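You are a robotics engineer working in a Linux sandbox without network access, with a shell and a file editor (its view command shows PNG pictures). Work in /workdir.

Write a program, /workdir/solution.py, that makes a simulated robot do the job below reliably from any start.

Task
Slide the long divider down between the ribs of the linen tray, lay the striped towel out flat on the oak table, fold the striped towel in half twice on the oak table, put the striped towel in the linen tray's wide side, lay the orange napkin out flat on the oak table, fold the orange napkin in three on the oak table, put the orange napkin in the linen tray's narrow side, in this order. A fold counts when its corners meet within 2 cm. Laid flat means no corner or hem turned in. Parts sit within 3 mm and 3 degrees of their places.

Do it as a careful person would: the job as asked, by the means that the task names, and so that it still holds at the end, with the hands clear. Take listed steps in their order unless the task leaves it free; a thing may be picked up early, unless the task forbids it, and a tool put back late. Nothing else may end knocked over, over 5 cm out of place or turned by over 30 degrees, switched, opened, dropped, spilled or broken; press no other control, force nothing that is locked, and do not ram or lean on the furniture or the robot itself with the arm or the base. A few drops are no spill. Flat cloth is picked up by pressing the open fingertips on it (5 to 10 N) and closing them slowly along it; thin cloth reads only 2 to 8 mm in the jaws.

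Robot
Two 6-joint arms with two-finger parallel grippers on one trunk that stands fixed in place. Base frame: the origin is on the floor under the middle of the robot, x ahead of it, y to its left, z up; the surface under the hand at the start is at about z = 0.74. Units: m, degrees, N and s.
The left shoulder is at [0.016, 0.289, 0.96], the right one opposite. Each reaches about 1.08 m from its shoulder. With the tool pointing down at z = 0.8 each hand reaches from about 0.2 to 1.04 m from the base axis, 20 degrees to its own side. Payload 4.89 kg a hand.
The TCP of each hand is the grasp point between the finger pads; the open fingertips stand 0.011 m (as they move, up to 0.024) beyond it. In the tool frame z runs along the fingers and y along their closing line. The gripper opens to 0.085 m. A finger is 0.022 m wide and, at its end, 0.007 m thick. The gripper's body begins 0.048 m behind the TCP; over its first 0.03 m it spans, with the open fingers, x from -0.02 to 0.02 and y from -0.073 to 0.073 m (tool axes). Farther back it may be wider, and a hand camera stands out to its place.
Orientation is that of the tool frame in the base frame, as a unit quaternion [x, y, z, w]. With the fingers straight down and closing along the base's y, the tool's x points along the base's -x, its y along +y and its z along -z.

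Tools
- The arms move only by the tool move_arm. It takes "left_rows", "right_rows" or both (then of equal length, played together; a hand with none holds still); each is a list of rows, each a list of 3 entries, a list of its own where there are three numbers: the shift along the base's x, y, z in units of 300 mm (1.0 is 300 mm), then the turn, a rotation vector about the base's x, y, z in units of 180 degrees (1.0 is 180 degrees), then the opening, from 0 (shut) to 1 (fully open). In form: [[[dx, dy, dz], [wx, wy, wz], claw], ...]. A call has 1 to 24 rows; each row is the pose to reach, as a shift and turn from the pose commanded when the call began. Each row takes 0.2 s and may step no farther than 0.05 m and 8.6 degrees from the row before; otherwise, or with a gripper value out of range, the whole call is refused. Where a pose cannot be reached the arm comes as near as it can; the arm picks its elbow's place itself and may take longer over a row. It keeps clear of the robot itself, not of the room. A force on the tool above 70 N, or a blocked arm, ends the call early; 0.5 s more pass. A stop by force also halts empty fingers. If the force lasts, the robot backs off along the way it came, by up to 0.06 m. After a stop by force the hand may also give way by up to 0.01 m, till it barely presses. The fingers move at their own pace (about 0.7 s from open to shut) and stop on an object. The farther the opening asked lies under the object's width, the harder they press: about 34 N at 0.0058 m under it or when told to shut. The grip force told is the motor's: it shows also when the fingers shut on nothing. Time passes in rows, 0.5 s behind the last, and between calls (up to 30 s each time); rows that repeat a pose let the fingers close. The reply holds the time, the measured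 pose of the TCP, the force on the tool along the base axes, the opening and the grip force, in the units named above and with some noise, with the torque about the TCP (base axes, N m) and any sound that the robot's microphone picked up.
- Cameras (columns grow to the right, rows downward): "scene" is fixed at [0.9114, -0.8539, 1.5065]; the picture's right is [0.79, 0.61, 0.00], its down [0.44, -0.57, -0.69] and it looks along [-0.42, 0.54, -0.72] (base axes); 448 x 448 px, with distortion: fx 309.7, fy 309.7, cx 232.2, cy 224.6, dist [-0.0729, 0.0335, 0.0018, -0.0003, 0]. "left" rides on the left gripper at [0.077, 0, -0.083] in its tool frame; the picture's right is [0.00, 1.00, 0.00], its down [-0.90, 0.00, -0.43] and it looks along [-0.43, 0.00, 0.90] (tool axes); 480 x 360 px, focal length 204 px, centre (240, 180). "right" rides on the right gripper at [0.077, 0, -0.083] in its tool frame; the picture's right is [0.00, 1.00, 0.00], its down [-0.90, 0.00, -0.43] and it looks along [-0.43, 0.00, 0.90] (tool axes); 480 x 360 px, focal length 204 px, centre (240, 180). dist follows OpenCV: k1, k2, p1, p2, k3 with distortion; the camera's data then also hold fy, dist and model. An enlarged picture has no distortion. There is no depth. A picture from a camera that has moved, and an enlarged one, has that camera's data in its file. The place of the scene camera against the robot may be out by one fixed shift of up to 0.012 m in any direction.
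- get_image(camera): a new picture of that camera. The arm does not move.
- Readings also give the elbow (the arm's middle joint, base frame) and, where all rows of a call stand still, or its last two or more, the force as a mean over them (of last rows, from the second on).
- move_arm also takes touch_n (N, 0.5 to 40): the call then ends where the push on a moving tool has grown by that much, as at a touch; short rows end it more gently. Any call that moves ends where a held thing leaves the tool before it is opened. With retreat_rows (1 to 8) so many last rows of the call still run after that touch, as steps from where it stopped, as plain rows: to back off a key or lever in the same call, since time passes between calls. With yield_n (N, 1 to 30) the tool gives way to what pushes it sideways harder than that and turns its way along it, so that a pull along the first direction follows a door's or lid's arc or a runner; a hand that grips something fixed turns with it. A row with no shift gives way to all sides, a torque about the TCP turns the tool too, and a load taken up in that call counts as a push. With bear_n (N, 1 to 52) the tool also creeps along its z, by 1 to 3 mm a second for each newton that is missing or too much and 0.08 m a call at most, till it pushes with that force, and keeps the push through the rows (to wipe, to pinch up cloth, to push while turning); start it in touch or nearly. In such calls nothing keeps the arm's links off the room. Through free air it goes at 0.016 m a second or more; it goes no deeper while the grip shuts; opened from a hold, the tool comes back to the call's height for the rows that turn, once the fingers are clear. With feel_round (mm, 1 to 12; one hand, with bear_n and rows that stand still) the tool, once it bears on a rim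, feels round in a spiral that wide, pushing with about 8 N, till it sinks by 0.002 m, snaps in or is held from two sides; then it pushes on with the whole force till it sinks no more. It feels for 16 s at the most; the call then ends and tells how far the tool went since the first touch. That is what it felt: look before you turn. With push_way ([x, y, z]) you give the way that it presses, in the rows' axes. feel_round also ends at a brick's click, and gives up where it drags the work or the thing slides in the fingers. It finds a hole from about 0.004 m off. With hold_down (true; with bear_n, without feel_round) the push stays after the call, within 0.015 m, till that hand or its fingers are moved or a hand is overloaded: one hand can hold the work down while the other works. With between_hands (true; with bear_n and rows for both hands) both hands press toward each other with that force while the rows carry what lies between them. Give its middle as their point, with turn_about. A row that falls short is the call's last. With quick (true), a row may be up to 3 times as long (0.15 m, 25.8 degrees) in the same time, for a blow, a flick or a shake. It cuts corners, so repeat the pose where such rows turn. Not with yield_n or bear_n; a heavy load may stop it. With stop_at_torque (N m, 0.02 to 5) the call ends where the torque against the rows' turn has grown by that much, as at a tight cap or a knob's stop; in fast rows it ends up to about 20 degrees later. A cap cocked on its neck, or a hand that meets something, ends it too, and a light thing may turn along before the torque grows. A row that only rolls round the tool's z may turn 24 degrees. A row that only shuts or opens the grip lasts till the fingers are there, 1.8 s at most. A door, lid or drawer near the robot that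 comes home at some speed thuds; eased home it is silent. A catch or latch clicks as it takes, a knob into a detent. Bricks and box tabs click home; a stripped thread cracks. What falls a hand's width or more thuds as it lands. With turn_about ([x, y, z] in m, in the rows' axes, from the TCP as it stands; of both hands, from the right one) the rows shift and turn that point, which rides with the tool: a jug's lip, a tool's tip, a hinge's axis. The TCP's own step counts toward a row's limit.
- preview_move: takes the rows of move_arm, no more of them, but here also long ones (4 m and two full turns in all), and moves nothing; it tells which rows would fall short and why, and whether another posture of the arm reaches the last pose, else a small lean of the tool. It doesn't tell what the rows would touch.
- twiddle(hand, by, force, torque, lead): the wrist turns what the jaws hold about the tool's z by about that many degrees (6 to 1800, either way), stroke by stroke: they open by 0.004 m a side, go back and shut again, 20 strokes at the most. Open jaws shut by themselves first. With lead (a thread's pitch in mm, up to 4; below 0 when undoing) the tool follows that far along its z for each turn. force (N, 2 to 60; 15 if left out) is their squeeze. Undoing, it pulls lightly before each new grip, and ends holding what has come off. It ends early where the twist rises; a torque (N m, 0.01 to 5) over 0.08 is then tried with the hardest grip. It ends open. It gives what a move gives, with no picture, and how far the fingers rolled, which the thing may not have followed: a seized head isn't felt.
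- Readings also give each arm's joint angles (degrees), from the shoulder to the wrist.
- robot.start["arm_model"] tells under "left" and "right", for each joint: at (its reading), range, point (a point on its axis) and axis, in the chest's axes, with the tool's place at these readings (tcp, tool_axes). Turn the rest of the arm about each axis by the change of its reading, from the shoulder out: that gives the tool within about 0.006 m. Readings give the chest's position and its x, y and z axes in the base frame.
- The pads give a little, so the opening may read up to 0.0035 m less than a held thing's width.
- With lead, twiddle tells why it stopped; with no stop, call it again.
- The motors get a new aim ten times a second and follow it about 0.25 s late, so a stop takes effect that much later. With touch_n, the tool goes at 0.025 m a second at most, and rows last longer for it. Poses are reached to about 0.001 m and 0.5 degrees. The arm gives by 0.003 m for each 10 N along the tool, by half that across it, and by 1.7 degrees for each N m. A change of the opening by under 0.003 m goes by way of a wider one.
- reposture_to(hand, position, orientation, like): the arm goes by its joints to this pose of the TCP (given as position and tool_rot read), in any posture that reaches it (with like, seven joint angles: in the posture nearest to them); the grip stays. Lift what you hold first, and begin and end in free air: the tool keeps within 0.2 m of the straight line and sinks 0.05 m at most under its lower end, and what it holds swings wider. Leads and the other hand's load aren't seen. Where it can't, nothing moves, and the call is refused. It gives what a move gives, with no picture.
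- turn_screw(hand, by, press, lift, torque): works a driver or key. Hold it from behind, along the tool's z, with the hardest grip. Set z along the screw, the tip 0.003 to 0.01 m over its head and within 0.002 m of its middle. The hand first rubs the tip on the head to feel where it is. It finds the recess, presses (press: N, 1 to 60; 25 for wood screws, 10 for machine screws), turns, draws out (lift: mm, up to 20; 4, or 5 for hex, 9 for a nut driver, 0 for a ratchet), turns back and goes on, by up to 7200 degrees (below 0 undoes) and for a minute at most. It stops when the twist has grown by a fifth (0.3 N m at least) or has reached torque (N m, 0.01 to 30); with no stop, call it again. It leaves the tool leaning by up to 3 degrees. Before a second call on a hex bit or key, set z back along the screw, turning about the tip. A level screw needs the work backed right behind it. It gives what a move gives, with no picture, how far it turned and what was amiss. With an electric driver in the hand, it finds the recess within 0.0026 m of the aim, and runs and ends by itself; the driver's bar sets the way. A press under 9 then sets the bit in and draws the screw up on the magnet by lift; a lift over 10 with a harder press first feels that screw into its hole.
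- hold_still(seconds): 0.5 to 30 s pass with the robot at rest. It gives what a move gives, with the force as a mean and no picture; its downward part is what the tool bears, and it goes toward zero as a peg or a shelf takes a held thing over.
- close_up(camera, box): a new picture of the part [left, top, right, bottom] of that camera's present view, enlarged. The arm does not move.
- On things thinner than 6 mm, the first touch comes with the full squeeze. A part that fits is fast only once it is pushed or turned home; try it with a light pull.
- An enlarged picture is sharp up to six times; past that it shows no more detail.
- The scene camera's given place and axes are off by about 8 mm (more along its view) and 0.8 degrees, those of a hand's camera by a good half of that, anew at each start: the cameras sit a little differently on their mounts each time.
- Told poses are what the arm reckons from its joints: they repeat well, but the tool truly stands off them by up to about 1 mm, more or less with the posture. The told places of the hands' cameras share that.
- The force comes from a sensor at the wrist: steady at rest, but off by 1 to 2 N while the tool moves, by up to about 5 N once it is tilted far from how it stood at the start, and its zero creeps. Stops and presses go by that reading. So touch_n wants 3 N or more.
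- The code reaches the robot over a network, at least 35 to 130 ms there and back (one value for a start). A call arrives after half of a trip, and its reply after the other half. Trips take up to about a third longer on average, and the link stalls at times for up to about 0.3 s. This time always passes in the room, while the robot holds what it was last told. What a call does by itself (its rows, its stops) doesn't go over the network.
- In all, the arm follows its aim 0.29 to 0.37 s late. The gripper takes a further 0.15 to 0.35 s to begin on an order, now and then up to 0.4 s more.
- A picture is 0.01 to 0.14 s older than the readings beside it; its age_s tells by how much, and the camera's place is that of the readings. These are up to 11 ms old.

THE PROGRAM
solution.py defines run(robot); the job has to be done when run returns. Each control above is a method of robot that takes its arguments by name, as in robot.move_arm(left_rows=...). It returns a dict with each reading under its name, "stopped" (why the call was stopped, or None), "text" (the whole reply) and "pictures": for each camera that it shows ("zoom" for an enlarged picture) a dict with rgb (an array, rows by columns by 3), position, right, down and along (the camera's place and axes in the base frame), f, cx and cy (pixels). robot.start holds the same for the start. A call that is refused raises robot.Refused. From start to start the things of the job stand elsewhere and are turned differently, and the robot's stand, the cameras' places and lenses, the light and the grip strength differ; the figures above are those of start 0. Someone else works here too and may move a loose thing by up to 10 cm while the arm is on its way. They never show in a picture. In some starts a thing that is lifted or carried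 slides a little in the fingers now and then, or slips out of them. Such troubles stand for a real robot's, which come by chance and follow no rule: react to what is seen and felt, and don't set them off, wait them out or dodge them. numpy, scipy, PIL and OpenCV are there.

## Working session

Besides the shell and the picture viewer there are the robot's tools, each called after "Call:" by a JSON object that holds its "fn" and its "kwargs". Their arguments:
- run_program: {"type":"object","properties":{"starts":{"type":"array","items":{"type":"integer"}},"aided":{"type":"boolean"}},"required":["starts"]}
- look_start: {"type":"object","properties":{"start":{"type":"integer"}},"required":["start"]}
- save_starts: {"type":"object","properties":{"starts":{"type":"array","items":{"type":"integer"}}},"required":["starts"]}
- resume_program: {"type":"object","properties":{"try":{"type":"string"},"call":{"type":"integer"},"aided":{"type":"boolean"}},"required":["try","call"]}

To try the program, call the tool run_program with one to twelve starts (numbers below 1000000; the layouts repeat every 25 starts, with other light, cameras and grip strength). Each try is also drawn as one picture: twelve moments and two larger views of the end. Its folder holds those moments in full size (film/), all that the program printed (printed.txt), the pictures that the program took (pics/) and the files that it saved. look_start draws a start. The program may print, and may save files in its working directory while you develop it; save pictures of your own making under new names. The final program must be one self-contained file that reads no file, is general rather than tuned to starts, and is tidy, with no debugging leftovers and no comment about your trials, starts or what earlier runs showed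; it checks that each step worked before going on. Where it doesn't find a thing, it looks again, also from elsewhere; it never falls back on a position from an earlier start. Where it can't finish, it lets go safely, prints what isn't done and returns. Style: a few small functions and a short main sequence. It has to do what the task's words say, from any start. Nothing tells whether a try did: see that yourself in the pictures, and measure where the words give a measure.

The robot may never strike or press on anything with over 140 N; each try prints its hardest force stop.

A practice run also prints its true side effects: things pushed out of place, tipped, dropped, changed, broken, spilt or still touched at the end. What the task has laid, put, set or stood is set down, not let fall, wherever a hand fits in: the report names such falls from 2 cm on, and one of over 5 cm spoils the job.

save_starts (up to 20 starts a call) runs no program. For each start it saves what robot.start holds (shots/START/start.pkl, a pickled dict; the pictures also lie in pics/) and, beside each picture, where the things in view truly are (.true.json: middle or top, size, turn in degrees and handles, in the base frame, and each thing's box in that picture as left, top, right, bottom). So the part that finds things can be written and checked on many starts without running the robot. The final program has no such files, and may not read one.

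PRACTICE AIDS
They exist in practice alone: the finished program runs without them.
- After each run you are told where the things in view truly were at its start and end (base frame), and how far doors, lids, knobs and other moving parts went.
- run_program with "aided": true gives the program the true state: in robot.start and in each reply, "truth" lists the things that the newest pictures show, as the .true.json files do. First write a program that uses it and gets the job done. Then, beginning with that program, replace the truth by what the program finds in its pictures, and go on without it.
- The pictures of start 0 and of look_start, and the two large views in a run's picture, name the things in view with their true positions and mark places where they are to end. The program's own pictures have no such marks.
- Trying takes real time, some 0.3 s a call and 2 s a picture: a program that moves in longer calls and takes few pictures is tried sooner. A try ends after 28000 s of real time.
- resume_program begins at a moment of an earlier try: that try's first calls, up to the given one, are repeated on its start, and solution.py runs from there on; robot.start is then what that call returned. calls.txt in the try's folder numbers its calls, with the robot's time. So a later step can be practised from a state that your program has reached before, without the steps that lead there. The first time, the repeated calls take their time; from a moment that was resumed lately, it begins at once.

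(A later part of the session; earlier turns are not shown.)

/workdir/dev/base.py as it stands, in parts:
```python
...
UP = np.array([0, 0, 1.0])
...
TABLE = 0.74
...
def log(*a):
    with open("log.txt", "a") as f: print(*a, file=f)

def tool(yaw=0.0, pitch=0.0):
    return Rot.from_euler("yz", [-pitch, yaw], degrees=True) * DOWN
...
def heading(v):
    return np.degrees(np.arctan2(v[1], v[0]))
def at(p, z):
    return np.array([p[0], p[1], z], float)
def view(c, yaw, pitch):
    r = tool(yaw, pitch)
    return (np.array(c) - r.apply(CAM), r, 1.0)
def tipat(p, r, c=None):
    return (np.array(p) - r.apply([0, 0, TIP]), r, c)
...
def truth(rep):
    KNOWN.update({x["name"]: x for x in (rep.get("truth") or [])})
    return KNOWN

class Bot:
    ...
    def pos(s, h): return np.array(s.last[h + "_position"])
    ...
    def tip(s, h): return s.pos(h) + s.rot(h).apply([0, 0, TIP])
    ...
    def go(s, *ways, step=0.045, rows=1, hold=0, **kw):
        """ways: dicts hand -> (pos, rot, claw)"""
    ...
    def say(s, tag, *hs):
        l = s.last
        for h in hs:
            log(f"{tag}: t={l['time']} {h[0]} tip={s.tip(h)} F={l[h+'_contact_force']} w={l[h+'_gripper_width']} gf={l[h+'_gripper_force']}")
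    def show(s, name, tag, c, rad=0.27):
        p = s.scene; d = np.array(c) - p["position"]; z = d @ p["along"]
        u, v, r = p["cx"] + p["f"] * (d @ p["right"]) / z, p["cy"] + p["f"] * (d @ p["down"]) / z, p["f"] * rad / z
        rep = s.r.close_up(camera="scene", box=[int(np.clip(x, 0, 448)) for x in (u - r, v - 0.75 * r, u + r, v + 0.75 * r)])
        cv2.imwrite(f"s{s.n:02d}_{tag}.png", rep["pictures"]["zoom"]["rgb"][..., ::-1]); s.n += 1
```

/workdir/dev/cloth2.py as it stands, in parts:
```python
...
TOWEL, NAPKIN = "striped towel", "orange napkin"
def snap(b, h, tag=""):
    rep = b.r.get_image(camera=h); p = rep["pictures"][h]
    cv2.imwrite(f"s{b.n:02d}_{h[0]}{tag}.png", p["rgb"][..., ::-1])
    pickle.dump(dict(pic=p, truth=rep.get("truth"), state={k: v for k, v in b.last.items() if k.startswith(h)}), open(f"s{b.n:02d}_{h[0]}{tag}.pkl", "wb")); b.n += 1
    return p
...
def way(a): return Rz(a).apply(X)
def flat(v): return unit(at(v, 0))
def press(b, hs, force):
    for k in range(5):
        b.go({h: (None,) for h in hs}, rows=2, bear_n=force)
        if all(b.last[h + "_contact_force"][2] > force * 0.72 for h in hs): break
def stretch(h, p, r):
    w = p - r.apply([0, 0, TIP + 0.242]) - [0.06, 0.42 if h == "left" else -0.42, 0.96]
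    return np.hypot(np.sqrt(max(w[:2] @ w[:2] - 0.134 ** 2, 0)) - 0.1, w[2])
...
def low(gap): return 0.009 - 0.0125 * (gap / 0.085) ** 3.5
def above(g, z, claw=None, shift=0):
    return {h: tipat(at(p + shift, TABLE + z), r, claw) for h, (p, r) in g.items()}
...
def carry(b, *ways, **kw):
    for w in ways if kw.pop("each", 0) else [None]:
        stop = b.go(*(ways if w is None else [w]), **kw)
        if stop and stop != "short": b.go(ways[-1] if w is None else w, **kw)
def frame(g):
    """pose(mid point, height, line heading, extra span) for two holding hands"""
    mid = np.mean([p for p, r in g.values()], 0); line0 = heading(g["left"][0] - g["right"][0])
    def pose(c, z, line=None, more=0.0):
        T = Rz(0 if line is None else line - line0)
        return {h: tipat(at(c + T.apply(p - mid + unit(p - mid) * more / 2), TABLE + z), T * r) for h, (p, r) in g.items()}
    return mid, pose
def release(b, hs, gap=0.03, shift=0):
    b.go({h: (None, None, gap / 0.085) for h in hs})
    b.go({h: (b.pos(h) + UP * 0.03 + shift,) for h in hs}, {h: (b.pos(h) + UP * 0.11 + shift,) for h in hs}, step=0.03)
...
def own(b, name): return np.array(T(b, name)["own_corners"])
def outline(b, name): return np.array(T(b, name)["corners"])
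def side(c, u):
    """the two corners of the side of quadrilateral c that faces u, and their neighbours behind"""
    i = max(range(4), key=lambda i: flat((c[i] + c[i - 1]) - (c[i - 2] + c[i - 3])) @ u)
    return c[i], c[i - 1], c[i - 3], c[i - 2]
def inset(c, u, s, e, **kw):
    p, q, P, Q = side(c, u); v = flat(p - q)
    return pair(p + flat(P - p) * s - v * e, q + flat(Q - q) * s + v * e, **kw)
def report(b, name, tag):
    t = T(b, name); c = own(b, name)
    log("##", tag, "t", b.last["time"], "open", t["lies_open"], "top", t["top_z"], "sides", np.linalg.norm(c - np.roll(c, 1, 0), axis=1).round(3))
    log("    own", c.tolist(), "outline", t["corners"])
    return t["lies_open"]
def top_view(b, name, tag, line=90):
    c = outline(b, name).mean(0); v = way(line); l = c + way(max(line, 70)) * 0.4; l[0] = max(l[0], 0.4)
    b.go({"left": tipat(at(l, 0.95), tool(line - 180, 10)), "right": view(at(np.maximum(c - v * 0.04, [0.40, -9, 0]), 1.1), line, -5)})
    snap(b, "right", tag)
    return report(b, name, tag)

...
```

View /tmp/m.png

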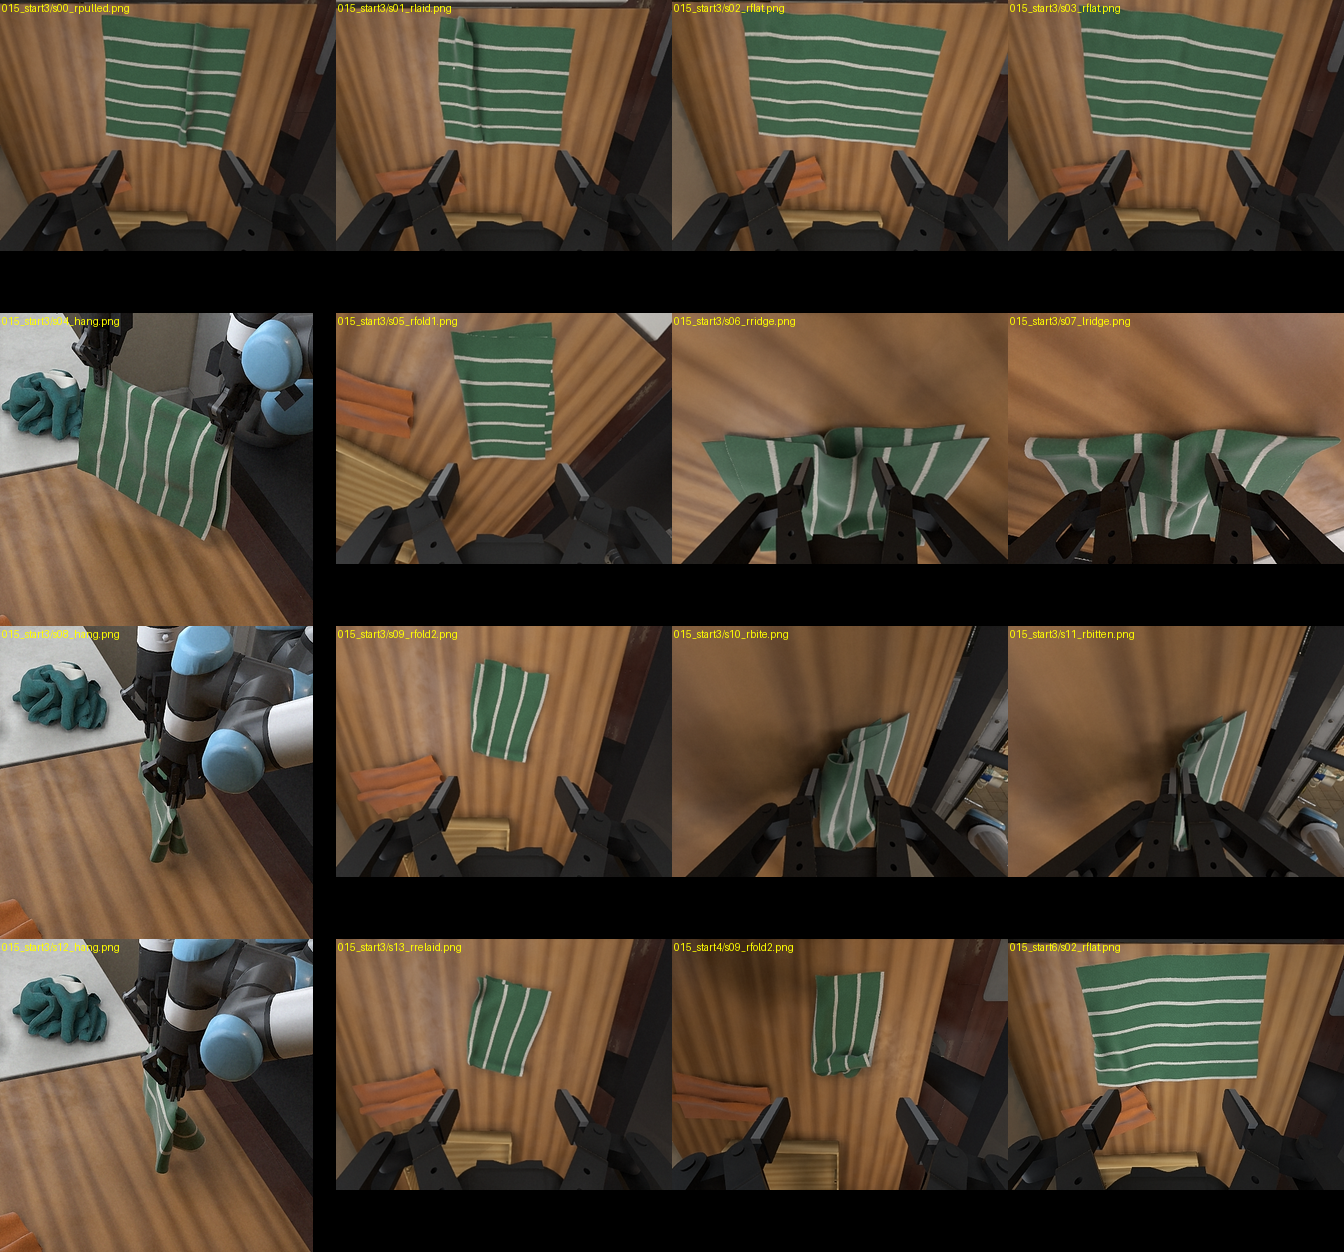

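```bash
cd /workdir && tail -c 900 dev/e5.py; grep -h "^RES" runs/009_*/log.txt | grep -v drag | sed "s/[{}',]//g" | sort | cut -c1-130 | head -60; for s in 3 4 23; do grep -h -E "^PIN|ERRh" runs/015_start$s/log.txt | head -6;  grep "## flat" runs/015_start$s/log.txt; done; grep "## flat" runs/014_*/log.txt runs/012_start2/log.txt | grep -E "open (1.0|0.99)"
```

```text
b.last)[N]["own_corners"])
        a, e = (c[0], c[3]) if k % 2 else (c[1], c[2])
        u = np.cross(UP, unit(at(e - a, 0))) * (1 if k % 2 else -1)
        q = a + unit(e - a) * 0.09
        V = dict(gap=float(rng.choice([0.04, 0.06])), mode=str(rng.choice(["move", "move", "still"])), force=int(rng.choice([6, 10])), lean=int(rng.choice([0, 0, 15])))
        s = V["gap"] + 0.012
        if rng.random() < 0.6:
            s = 0.028; V["roll"] = int(rng.choice([0, 2, 4]))
        ok = pinch(b, h, q - u * s, u, heading(e - a), **V)
        cv2.imwrite(f"s{k}.png", b.r.close_up(camera=h, box=[120, 130, 360, 310])["pictures"]["zoom"]["rgb"][..., ::-1])
        log("RES", "edge" if "roll" in V else "both", V, ok, b.width(h), b.last[h + "_gripper_force"], k)
        b.go({h: (b.pos(h) - UP * 0.012 + u * 0.01,)}, {h: (None, None, 0.6)}, {h: (b.pos(h) + UP * 0.02,)})
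    print(time.time() - t0)
RES both gap: 0.04 mode: move force: 10 lean: 0 True 0.0022 5.7 4
RES both gap: 0.04 mode: move force: 10 lean: 0 True 0.0023 10.4 2
RES both gap: 0.04 mode: move force: 10 lean: 0 True 0.0023 19.9 3
RES both gap: 0.04 mode: move force: 10 lean: 15 True 0.002 4.6 3
RES both gap: 0.04 mode: move force: 10 lean: 15 True 0.0022 7.3 3
RES both gap: 0.04 mode: move force: 6 lean: 0 True 0.0019 19.3 2
RES both gap: 0.04 mode: move force: 6 lean: 0 True 0.0019 19.6 4
RES both gap: 0.04 mode: move force: 6 lean: 0 True 0.0019 19.6 5
RES both gap: 0.04 mode: move force: 6 lean: 0 True 0.0022 4.6 0
RES both gap: 0.04 mode: move force: 6 lean: 0 True 0.0029 5.1 2
RES both gap: 0.04 mode: move force: 6 lean: 15 False 0.0 0.0 0
RES both gap: 0.04 mode: move force: 6 lean: 15 True 0.0023 13.2 0
RES both gap: 0.04 mode: still force: 10 lean: 0 True 0.0025 33.6 5
RES both gap: 0.04 mode: still force: 10 lean: 15 True 0.002 33.7 4
RES both gap: 0.04 mode: still force: 6 lean: 0 True 0.0019 35.9 1
RES both gap: 0.04 mode: still force: 6 lean: 15 False 0.0 13.6 5
RES both gap: 0.04 mode: still force: 6 lean: 15 False 0.0 26.9 3
RES both gap: 0.04 mode: still force: 6 lean: 15 True 0.002 30.1 4
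RES both gap: 0.04 mode: still force: 6 lean: 15 True 0.0021 34.6 4
RES both gap: 0.04 mode: still force: 6 lean: 15 True 0.0021 34.7 2
RES both gap: 0.04 mode: still force: 6 lean: 15 True 0.0023 19.6 2
RES both gap: 0.06 mode: move force: 10 lean: 0 True 0.0025 20.5 4
RES both gap: 0.06 mode: move force: 10 lean: 0 True 0.0025 26.7 4
RES both gap: 0.06 mode: move force: 10 lean: 0 True 0.0025 28.3 5
RES both gap: 0.06 mode: move force: 10 lean: 15 True 0.0019 35.5 5
RES both gap: 0.06 mode: move force: 6 lean: 0 True 0.0023 34.7 3
RES both gap: 0.06 mode: still force: 10 lean: 0 True 0.0019 34.7 2
RES both gap: 0.06 mode: still force: 10 lean: 15 True 0.002 28.1 2
RES both gap: 0.06 mode: still force: 10 lean: 15 True 0.0024 27.6 5
RES both gap: 0.06 mode: still force: 6 lean: 15 False 0.0 28.5 2
RES both gap: 0.06 mode: still force: 6 lean: 15 True 0.002 27.4 4
RES both gap: 0.06 mode: still force: 6 lean: 15 True 0.0021 20.8 3
RES both gap: 0.06 mode: still force: 6 lean: 15 True 0.0024 33.0 5
RES edge gap: 0.04 mode: move force: 10 lean: 0 roll: 0 True 0.0024 19.6 1
RES edge gap: 0.04 mode: move force: 10 lean: 0 roll: 0 True 0.0025 33.8 2
RES edge gap: 0.04 mode: move force: 10 lean: 0 roll: 2 True 0.0019 7.3 4
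RES edge gap: 0.04 mode: move force: 10 lean: 0 roll: 4 False 0.0 23.5 3
RES edge gap: 0.04 mode: move force: 10 lean: 0 roll: 4 True 0.0015 20.7 0
RES edge gap: 0.04 mode: move force: 10 lean: 0 roll: 4 True 0.0024 27.9 2
RES edge gap: 0.04 mode: move force: 10 lean: 15 roll: 2 True 0.0019 20.0 0
RES edge gap: 0.04 mode: move force: 10 lean: 15 roll: 4 False 0.0 15.1 0
RES edge gap: 0.04 mode: move force: 10 lean: 15 roll: 4 False 0.0 22.7 3
RES edge gap: 0.04 mode: move force: 6 lean: 0 roll: 0 False 0.0 11.4 3
RES edge gap: 0.04 mode: move force: 6 lean: 0 roll: 0 False 0.0 19.4 1
RES edge gap: 0.04 mode: move force: 6 lean: 0 roll: 0 False 0.0 3.5 3
RES edge gap: 0.04 mode: move force: 6 lean: 0 roll: 4 False 0.0 20.5 1
RES edge gap: 0.04 mode: move force: 6 lean: 15 roll: 0 False 0.0 16.5 1
RES edge gap: 0.04 mode: move force: 6 lean: 15 roll: 2 False 0.0 27.8 3
RES edge gap: 0.04 mode: move force: 6 lean: 15 roll: 4 False 0.0 14.5 5
RES edge gap: 0.04 mode: move force: 6 lean: 15 roll: 4 False 0.0 26.1 5
RES edge gap: 0.04 mode: move force: 6 lean: 15 roll: 4 True 0.0023 7.4 0
RES edge gap: 0.04 mode: still force: 10 lean: 15 roll: 2 False 0.0 17.0 1
RES edge gap: 0.04 mode: still force: 6 lean: 0 roll: 0 False 0.0 27.8 1
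RES edge gap: 0.04 mode: still force: 6 lean: 0 roll: 2 True 0.0024 34.0 0
RES edge gap: 0.04 mode: still force: 6 lean: 0 roll: 4 False 0.0 27.5 5
RES edge gap: 0.04 mode: still force: 6 lean: 15 roll: 2 False 0.0 22.5 0
RES edge gap: 0.06 mode: move force: 10 lean: 0 roll: 4 False 0.0 27.3 1
RES edge gap: 0.06 mode: move force: 10 lean: 15 roll: 0 False 0.0 28.4 5
RES edge gap: 0.06 mode: move force: 6 lean: 0 roll: 0 False 0.0 27.2 3
RES edge gap: 0.06 mode: move force: 6 lean: 0 roll: 0 True 0.0019 34.6 0
PIN A l -0.05 23 23 3.1/5 r -0.23 18 18 2.5/13
PIN B l 0.17 57 25 3.6/7 r 0.12 25 24 2.5/33
PIN C l 0.09 32 22 2.8/13 r 0.04 22 21 2.5/6
PIN E l 0.13 34 30 13.2/32 r -0.22 39 39 2.5/15
PIN D l -0.00 25 21 12.9/34 r -0.26 27 24 2.8/11
ERRh [ 0.    -0.294  0.002 -0.319 -0.022 -0.028]
## flat t 89.2 open 1.0 top 0.746 sides [0.445 0.29  0.441 0.287]
## flat t 227.1 open 1.0 top 0.747 sides [0.45  0.292 0.441 0.294]
PIN A l 0.21 22 24 2.8/5 r -0.25 23 14 2.8/8
PIN B l 0.16 25 20 3.6/4 r 0.23 26 35 2.4/34
PIN C l 0.12 26 21 2.4/35 r 0.21 24 28 8.4/9
PIN E l 0.13 41 36 3.6/4 r 0.01 36 56 3.2/34
PIN D l -0.01 26 26 3.6/10 r -0.17 27 25 2.4/25
ERRh [ 0.    -0.295  0.02  -0.31   0.004 -0.021]
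## flat t 88.5 open 0.96 top 0.758 sides [0.426 0.291 0.408 0.28 ]
## flat t 212.8 open 1.0 top 0.744 sides [0.446 0.293 0.441 0.294]
PIN A l 0.14 27 23 2.7/7 r -0.12 16 19 2.7/6
PIN B l 0.15 30 23 6.3/5 r 0.10 21 22 2.7/4
PIN C l 0.04 33 25 6.0/4 r 0.09 27 21 2.4/22
PIN E l -0.08 33 30 14.1/20 r -0.03 37 35 2.4/22
PIN D l 0.03 25 20 12.3/22 r 0.07 27 27 3.3/8
ERRh [ 0.002 -0.295  0.003 -0.319 -0.026 -0.028]
## flat t 84.7 open 0.98 top 0.757 sides [0.441 0.291 0.444 0.269]
## flat t 206.8 open 1.0 top 0.746 sides [0.446 0.292 0.446 0.293]
runs/014_start0/log.txt:## flat t 75.2 open 0.99 top 0.746 sides [0.442 0.289 0.445 0.287]
runs/014_start1/log.txt:## flat t 90.4 open 1.0 top 0.743 sides [0.446 0.29  0.445 0.289]
runs/014_start11/log.txt:## flat t 77.6 open 1.0 top 0.746 sides [0.444 0.291 0.446 0.288]
runs/014_start23/log.txt:## flat t 74.9 open 1.0 top 0.747 sides [0.438 0.277 0.429 0.287]
runs/014_start3/log.txt:## flat t 77.0 open 0.99 top 0.749 sides [0.431 0.291 0.444 0.289]
runs/014_start4/log.txt:## flat t 86.4 open 0.99 top 0.755 sides [0.435 0.293 0.433 0.289]
runs/012_start2/log.txt:## flat t 34.4 open 0.99 top 0.748 sides [0.439 0.292 0.443 0.289]
```

```bash
cd /workdir && python3 -c "
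import json
for t in json.load(open('/workdir/shots/0/pics/000_scene.true.json'))['things']:
    if any(k in t['name'] for k in ('towel','napkin','tray','divider','oak')): print(t)" | cut -c1-900; grep -n -B1 -A3 " 89\.\| 88\." runs/015_start3/calls.txt | head; grep -n " 90\.\| 89\." runs/014_start1/calls.txt; grep -A1 "## flat" runs/014_start1/log.txt runs/014_start11/log.txt runs/012_start2/log.txt| cut -c1-200; grep " 77\." runs/014_start11/calls.txt;  grep " 34\." runs/012_start2/calls.txt
```

```text
{'name': 'linen tray', 'centre': [0.591, 0.185, 0.762], 'size': [0.35, 0.36, 0.045], 'yaw': -92.0, 'tilt': 0, 'foot_top_z': [0.74, 0.785], 'box': [267, 135, 387, 218]}
{'name': 'long divider', 'centre': [0.626, 0.418, 0.777], 'size': [0.344, 0.008, 0.05], 'yaw': 0.0, 'tilt': 0, 'foot_top_z': [0.752, 0.802], 'box': [321, 130, 398, 166]}
{'name': 'striped towel', 'centre': [0.74, -0.418, 0.745], 'corners': [[0.644, -0.277, 0.741], [0.63, -0.559, 0.758], [0.855, -0.56, 0.741], [0.835, -0.274, 0.741]], 'top_z': 0.767, 'own_corners': [[0.664, -0.275, 0.741], [0.654, -0.558, 0.741], [0.855, -0.56, 0.741], [0.835, -0.274, 0.741]], 'lies_open': 0.48, 'box': [218, 247, 333, 363]}
{'name': 'oak table', 'top': [0.58, 0.02, 0.74], 'size': [1.2, 0.78], 'yaw': -90.0}
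{'name': "linen tray's wide side", 'top': [0.593, 0.256, 0.745], 'size': [0.194, 0.344], 'yaw': -92.0}
{'name': 'orange napkin', 'centre': [0.71, -0.145, 0.748], 'corners': [[0.569, -0.175, 0.741], [0.812, -0.228, 0.741], [0.861, -0.111, 0.741], [0.604, -0.048, 0.741]], 'top_z': 0.773, 'own_corners': [[0.571, -0.144, 0.742], [0.812, -0.228, 0.741], [0.861, -0.111, 0.741], [0.604, -0.048, 0.741]], 'lies_open': 0.45, 'box': [275, 206, 362, 267]}
{'name': "linen tray's narrow side", 'top': [0.589, 0.084, 0.745], 'size': [0.134, 0.344], 'yaw': -92.0}
{'name': 'divider stand', 'centre': [0.626, 0.418, 0.755], 'size': [0.36, 0.07, 0.03], 'yaw': 0.0, 'tilt': 0, 'foot_top_z': [0.74, 0.77], 'box': [320, 137, 399, 172]}
42-42 85.5 s move_arm
43:43 89.2 s move_arm
44:44 89.3 s get_image
45-45 93.3 s move_arm
46-46 94.5 s move_arm
47-47 95.7 s move_arm
50:50 90.4 s move_arm
51:51 90.4 s get_image
runs/014_start1/log.txt:## flat t 90.4 open 1.0 top 0.743 sides [0.446 0.29  0.445 0.289]
runs/014_start1/log.txt-    own [[0.352, -0.224, 0.742], [0.353, -0.514, 0.741], [0.798, -0.526, 0.741], [0.798, -0.237, 0.741]] outline [[0.352, -0.224, 0.742], [0.353, -0.514, 0.741], [0.798, -0.526
--
runs/014_start1/log.txt:## flat t 269.7 open 0.47 top 0.76 sides [0.108 0.266 0.131 0.27 ]
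runs/014_start1/log.txt-    own [[0.57, -0.041, 0.741], [0.532, -0.304, 0.741], [0.658, -0.337, 0.751], [0.675, -0.068, 0.744]] outline [[0.532, -0.304, 0.741], [0.658, -0.337, 0.751], [0.668, -0.057,
--
runs/014_start1/log.txt:## flat t 314.9 open 0.43 top 0.761 sides [0.102 0.244 0.108 0.266]
runs/014_start1/log.txt-    own [[0.613, -0.038, 0.741], [0.605, -0.282, 0.741], [0.696, -0.34, 0.749], [0.708, -0.074, 0.741]] outline [[0.598, -0.314, 0.743], [0.696, -0.34, 0.749], [0.707, -0.061, 
--
runs/014_start11/log.txt:## flat t 77.6 open 1.0 top 0.746 sides [0.444 0.291 0.446 0.288]
runs/014_start11/log.txt-    own [[0.355, -0.12, 0.742], [0.351, -0.411, 0.741], [0.797, -0.421, 0.741], [0.799, -0.133, 0.741]] outline [[0.355, -0.12, 0.742], [0.351, -0.411, 0.741], [0.797, -0.421,
--
runs/014_start11/log.txt:## flat t 250.1 open 0.47 top 0.769 sides [0.13  0.266 0.131 0.248]
runs/014_start11/log.txt-    own [[0.556, 0.061, 0.741], [0.527, -0.203, 0.741], [0.653, -0.237, 0.752], [0.676, 0.01, 0.741]] outline [[0.527, -0.203, 0.741], [0.653, -0.237, 0.752], [0.676, 0.01, 0.
--
runs/014_start11/log.txt:## flat t 292.3 open 0.35 top 0.772 sides [0.122 0.257 0.031 0.266]
runs/014_start11/log.txt-    own [[0.568, 0.021, 0.741], [0.655, -0.221, 0.741], [0.676, -0.239, 0.756], [0.69, 0.026, 0.741]] outline [[0.568, 0.021, 0.741], [0.613, -0.234, 0.744], [0.676, -0.239, 0
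--
runs/012_start2/log.txt:## flat t 34.4 open 0.99 top 0.748 sides [0.439 0.292 0.443 0.289]
runs/012_start2/log.txt-    own [[0.431, -0.055, 0.743], [0.42, -0.347, 0.741], [0.862, -0.371, 0.741], [0.869, -0.082, 0.741]] outline [[0.42, -0.347, 0.741], [0.862, -0.371, 0.741], [0.869, -0.082, 
40 77.6 s move_arm
41 77.7 s get_image
19 34.4 s move_arm
20 34.5 s get_image
```

```bash
cd /workdir && cat > dev/cloth3.py <<'E'
BASE = {"left": np.array([0.06, 0.42, 0.96]), "right": np.array([0.06, -0.42, 0.96])}
def leaned(h, p, r):
    out = flat(p - BASE[h])
    for a in sorted(range(-40, 41, 2), key=abs):
        q = Rot.from_rotvec(np.cross(UP, out) * np.radians(a)) * r
        if stretch(h, p, q) < 0.79 and np.linalg.norm((p - q.apply([0, 0, 0.266]) - BASE[h])[:2]) > 0.335: return q
    return r
def drag(b, g, goal, force=4, claw=0.0):
    b.go(above(g, 0.1, claw), above(g, 0.035), above(g, low(claw * 0.085) + 0.002))
    press(b, g, force)
    b.go({h: tipat(at(p, b.tip(h)[2]), r) for h, (p, r) in goal.items()}, step=0.022, bear_n=force); b.say("slid", *g)
    b.go({h: (b.pos(h) + UP * 0.1,) for h in g})
def loose(g): return {h: (p, leaned(h, p, r)) for h, (p, r) in g.items()}
def pair(p, q, lean=(4, 4), shifts=()):
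    if (p - q) @ way(62) < 0: p, q = q, p
    v = flat(p - q); p, q = at(p, TABLE), at(q, TABLE)
    return {"left": (p, tool(heading(-v), lean[0])), "right": (q, tool(heading(v), lean[1]))}
def comb(b, N, L, p, yaw, edge, y, over, far):
    c = outline(b, N); ahead = min(np.sort((p - c) @ way(yaw))[2:])
    goal = at([edge - over + ahead, y], TABLE); log("ahead", ahead, goal)
    pitch = -np.degrees(np.arcsin(np.clip((0.40 - goal[0]) / 0.266, 0, 0.55)))
    drag(b, {"right": (at(p, TABLE), tool(yaw))}, {"right": (goal, tool(0, pitch))}, 5, 0.9)
    b.show(N, "over", goal); top_view(b, N, "over")
    g = inset(outline(b, N), X, 0.013, 0.03); span = np.linalg.norm(g["left"][0] - g["right"][0]); m = at([far - 0.013, own(b, N)[:, 1].mean()], 0)
    drag(b, loose(g), loose(pair(m + Y * span / 2, m - Y * span / 2)))
    return top_view(b, N, "flat")
def grab(b, g, gaps, force=9.5, rows=2):
    b.go(above(g, 0.08, gaps[0] / 0.085)); b.go(above(g, 0.035), above(g, low(gaps[0]) + 0.002))
    for to in (*gaps[1:], 0):
        press(b, g, force)
        for k in range(3):
            if not b.go({h: (None, None, to / 0.085) for h in g}, rows=rows if k == 0 else 1, bear_n=force): break
    b.go({h: (b.pos(h) + UP * 0.02,) for h in g}, step=0.012); b.say("up", *g)
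def errs(b, N, tag, u, pairs):
    c = own(b, N); v = np.cross(UP, u) if u[2] == 0 else flat(b.tip("left") - b.tip("right"))
    log(tag, np.array([((c[i] - c[j]) @ u, (c[i] - c[j]) @ v) for i, j in pairs]).ravel().round(3))
ONE, ALL = ((3, 0), (2, 1)), ((3, 0), (1, 0), (2, 0))
def lay(b, N, g, free, end, line, pairs):
    mid, pose = frame(g); u = way(line - 90); line0 = heading(g["left"][0] - g["right"][0]); p = end - u * (free + 0.07)
    carry(b, pose(mid, free * 0.6), pose(mid, free + 0.02), pose((mid + p) / 2, free + 0.04, (line + line0) / 2), pose(p, free + 0.035, line), step=0.03, hold=5)
    b.show(N, "hang", at(p, 0.85)); errs(b, N, "ERRh", UP, pairs); log("hangz", own(b, N)[:, 2] - TABLE)
    carry(b, pose(p + u * 0.01, free + 0.02, line), pose(p + u * 0.09, free - 0.02, line), pose(end - u * 0.04, 0.035, line), pose(end, 0.008, line), step=0.02)
    release(b, g, shift=u * 0.02)
    return u
def into(b, N, g, free, goal, yaw):
    mid, pose = frame(g); span = np.linalg.norm(g["left"][0] - g["right"][0]); u = way(yaw - 90); v = way(yaw)
    def there(d, z):
        k = loose({h: (at(p, TABLE + z), r) for h, (p, r) in pair(goal + u * d + v * span / 2, goal + u * d - v * span / 2, (8, 16)).items()})
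        return {h: tipat(p, r) for h, (p, r) in k.items()}
    carry(b, pose(mid, free * 0.6), pose(mid, free + 0.08), step=0.03)
    carry(b, there(-0.1 if free > 0.1 else 0, free + 0.08), step=0.03); b.say("carry", *g); b.show(N, "carry", at(goal, 0.85))
    return there, u
def tray_view(b, N, goal):
    b.go({"left": view(at(goal, 1.08), 0, -5), "right": tipat([0.45, -0.25, 0.98], tool(30))}); snap(b, "left", "tray"); report(b, N, "tray")
E
cat > dev/e12.py <<'E'
KEYS = [0.657, 0.619, 0.73, 0.593, 0.633, 0.653, 0.746, 0.591, 0.662, 0.704, 0.712, 0.663]
def variant(k): return dict(k=k, nap=k in (1, 3, 9, 10, 11), gaps=[(0.075, 0.06, 0.045), (0.065, 0.05, 0.035), (0.065,)][k % 3], d=[0.03, 0.04][k // 2 % 2], arc=[0.035, 0.055][k // 2 % 2], two=k in (1, 9, 10))
def towel(b, V, tab, t):
    N = TOWEL; c = outline(b, N); p, q, P, Q = side(c, X); a = heading(p - q + P - Q) % 180 - 90; edge = tab[0] - 0.39
    if comb(b, N, 0.445, (P + Q) / 2 + way(a) * 0.085, a, edge, tab[1] - 0.42, 0.06, max(0.71, edge + 0.475)) < 0.96: return
    c = own(b, N); p, q = (c[0] + c[3]) / 2, (c[1] + c[2]) / 2; v = flat(p - q); errs(b, N, "ERRs", np.cross(v, UP), ONE)
    g = loose(pair(p - v * 0.022, q + v * 0.022)); grab(b, g, (0.04,)); log("ERRp", (own(b, N) - c)[[0, 3, 1, 2], 0].round(3))
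    l1 = 122; work = np.array([max(0.48, edge + 0.2), tab[1] - 0.34, 0])
    u = lay(b, N, g, 0.2, work + way(l1 - 90) * 0.1, l1, ONE)
    top_view(b, N, "fold1", l1); errs(b, N, "ERR1", u, ONE)
    c = own(b, N); p, q, _, _ = side(outline(b, N), u); free = c.mean(0) + u * abs((c[0] + c[1] - c[2] - c[3]) @ u) / 4
    g = pair(free + u * 0.022, (p + q) / 2 - u * 0.022, (8, 4)); grab(b, g, V["gaps"]); log("ERRb", ((own(b, N) - c) @ way(l1)).round(3))
    u = lay(b, N, g, 0.11, work + way(-50) * 0.05, 40, ALL)
    top_view(b, N, "fold2", 40); errs(b, N, "ERR2", u, ALL)
    g = inset(outline(b, N), u, V["d"] - 0.025, 0.025, lean=(8, 4)); grab(b, g, (0.05,), 6); snap(b, "right", "crease"); snap(b, "left", "crease")
    w = t["linen tray's wide side"]; yaw = w["yaw"] + 90; goal = np.array(w["top"]) - way(yaw) * 0.02
    there, u = into(b, N, g, 0.125, goal, yaw); errs(b, N, "ERRh", UP, ALL)
    carry(b, there(-0.12, 0.18), there(-0.11, 0.15), there(-0.04, 0.12), there(0.04, 0.04), there(0.055, 0.018), step=0.02); b.say("in", *g)
    release(b, g, 0.025); tray_view(b, N, goal); errs(b, N, "ERR3", u, ALL)
def napkin(b, V, tab, t):
    N = NAPKIN; L = 0.265; edge = tab[0] - 0.39
    c = own(b, N); a = heading(c[2] - c[3]) + 90
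    if comb(b, N, L, outline(b, N).mean(0) + way(a) * 0.015, a, edge, tab[1] - 0.2, 0.05, max(0.58, edge + 0.3)) < 0.96: return
    p, q, P, Q = side(own(b, N), X); v = flat(p - q); u = flat(p + q - P - Q)
    g = pair(P + (p - P) / 3 - v * 0.02, Q + (q - Q) / 3 + v * 0.02); grab(b, g, (0.04,)); mid, pose = frame(g); R = L / 3 - 0.02
    carry(b, pose(mid + u * R * 0.4, V["arc"] * 0.8), pose(mid + u * R, V["arc"]), pose(mid + u * R * 1.6, V["arc"] * 0.8), pose(mid + u * 2 * R, 0.01), step=0.015)
    release(b, g, shift=u * 0.02); top_view(b, N, "z")
    def off(tag): log(tag, np.linalg.norm(own(b, N)[:, None, :2] - outline(b, N)[None, :, :2], axis=2).min(1).round(3))
    off("ERRz"); w = t["linen tray's narrow side"]; yaw = w["yaw"] + 90; goal = np.array(w["top"])
    p, q, P, Q = side(outline(b, N), Y); p, q = (p + q) / 2, (P + Q) / 2; v = flat(p - q)
    if V["two"]:
        g = pair(p - v * 0.025, q + v * 0.025); grab(b, g, (0.062, 0.048, 0.035)); snap(b, "right", "ends"); snap(b, "left", "ends")
        there, u = into(b, N, g, 0.04, goal, yaw); carry(b, there(0, 0.05), there(0, 0.017), step=0.02); gap = 0.066
    else:
        g = {"left": (at(p - v * 0.048, TABLE), tool(heading(v) - 90))}; grab(b, g, (0.07, 0.055, 0.04)); snap(b, "left", "end"); r = g["left"][1]; d = -way(yaw); r2 = tool(yaw + 90)
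        b.go({"right": tipat([0.45, -0.5, 1.0], tool(90))})
        carry(b, {"left": tipat(at(p - v * 0.08, 0.86), r)}, {"left": tipat(at(p - v * 0.1, 1.01), r)}, {"left": tipat(at(goal - d * 0.16, 1.01), r2)}, step=0.03, hold=4); b.show(N, "carry", at(goal, 0.87))
        carry(b, *({"left": tipat(at(goal + d * s, 0.745 + z), r2)} for s, z in ((-0.16, 0.2), (-0.1, 0.17), (0.04, 0.03), (0.08, 0.012))), step=0.02); gap = 0.075
    press(b, g, 5); b.go({h: (None, None, gap / 0.085) for h in g}, rows=6, bear_n=6); b.say("opened", *g); b.go({h: (b.pos(h) + UP * 0.12,) for h in g})
    tray_view(b, N, goal); off("ERR3")
def run(robot):
    b = Bot(robot); t = truth(robot.start)
    V = variant(KEYS.index(t["linen tray"]["centre"][0])); log(V)
    try: (napkin if V["nap"] else towel)(b, V, np.array(t["oak table"]["top"]), t)
    except Exception as e:
        import traceback; log(traceback.format_exc()); log("## EXC", repr(e))
E
cat dev/base.py dev/cloth2.py dev/cloth3.py dev/e12.py > solution.py && python3 -c "import solution"
```

```text
(no output)
```

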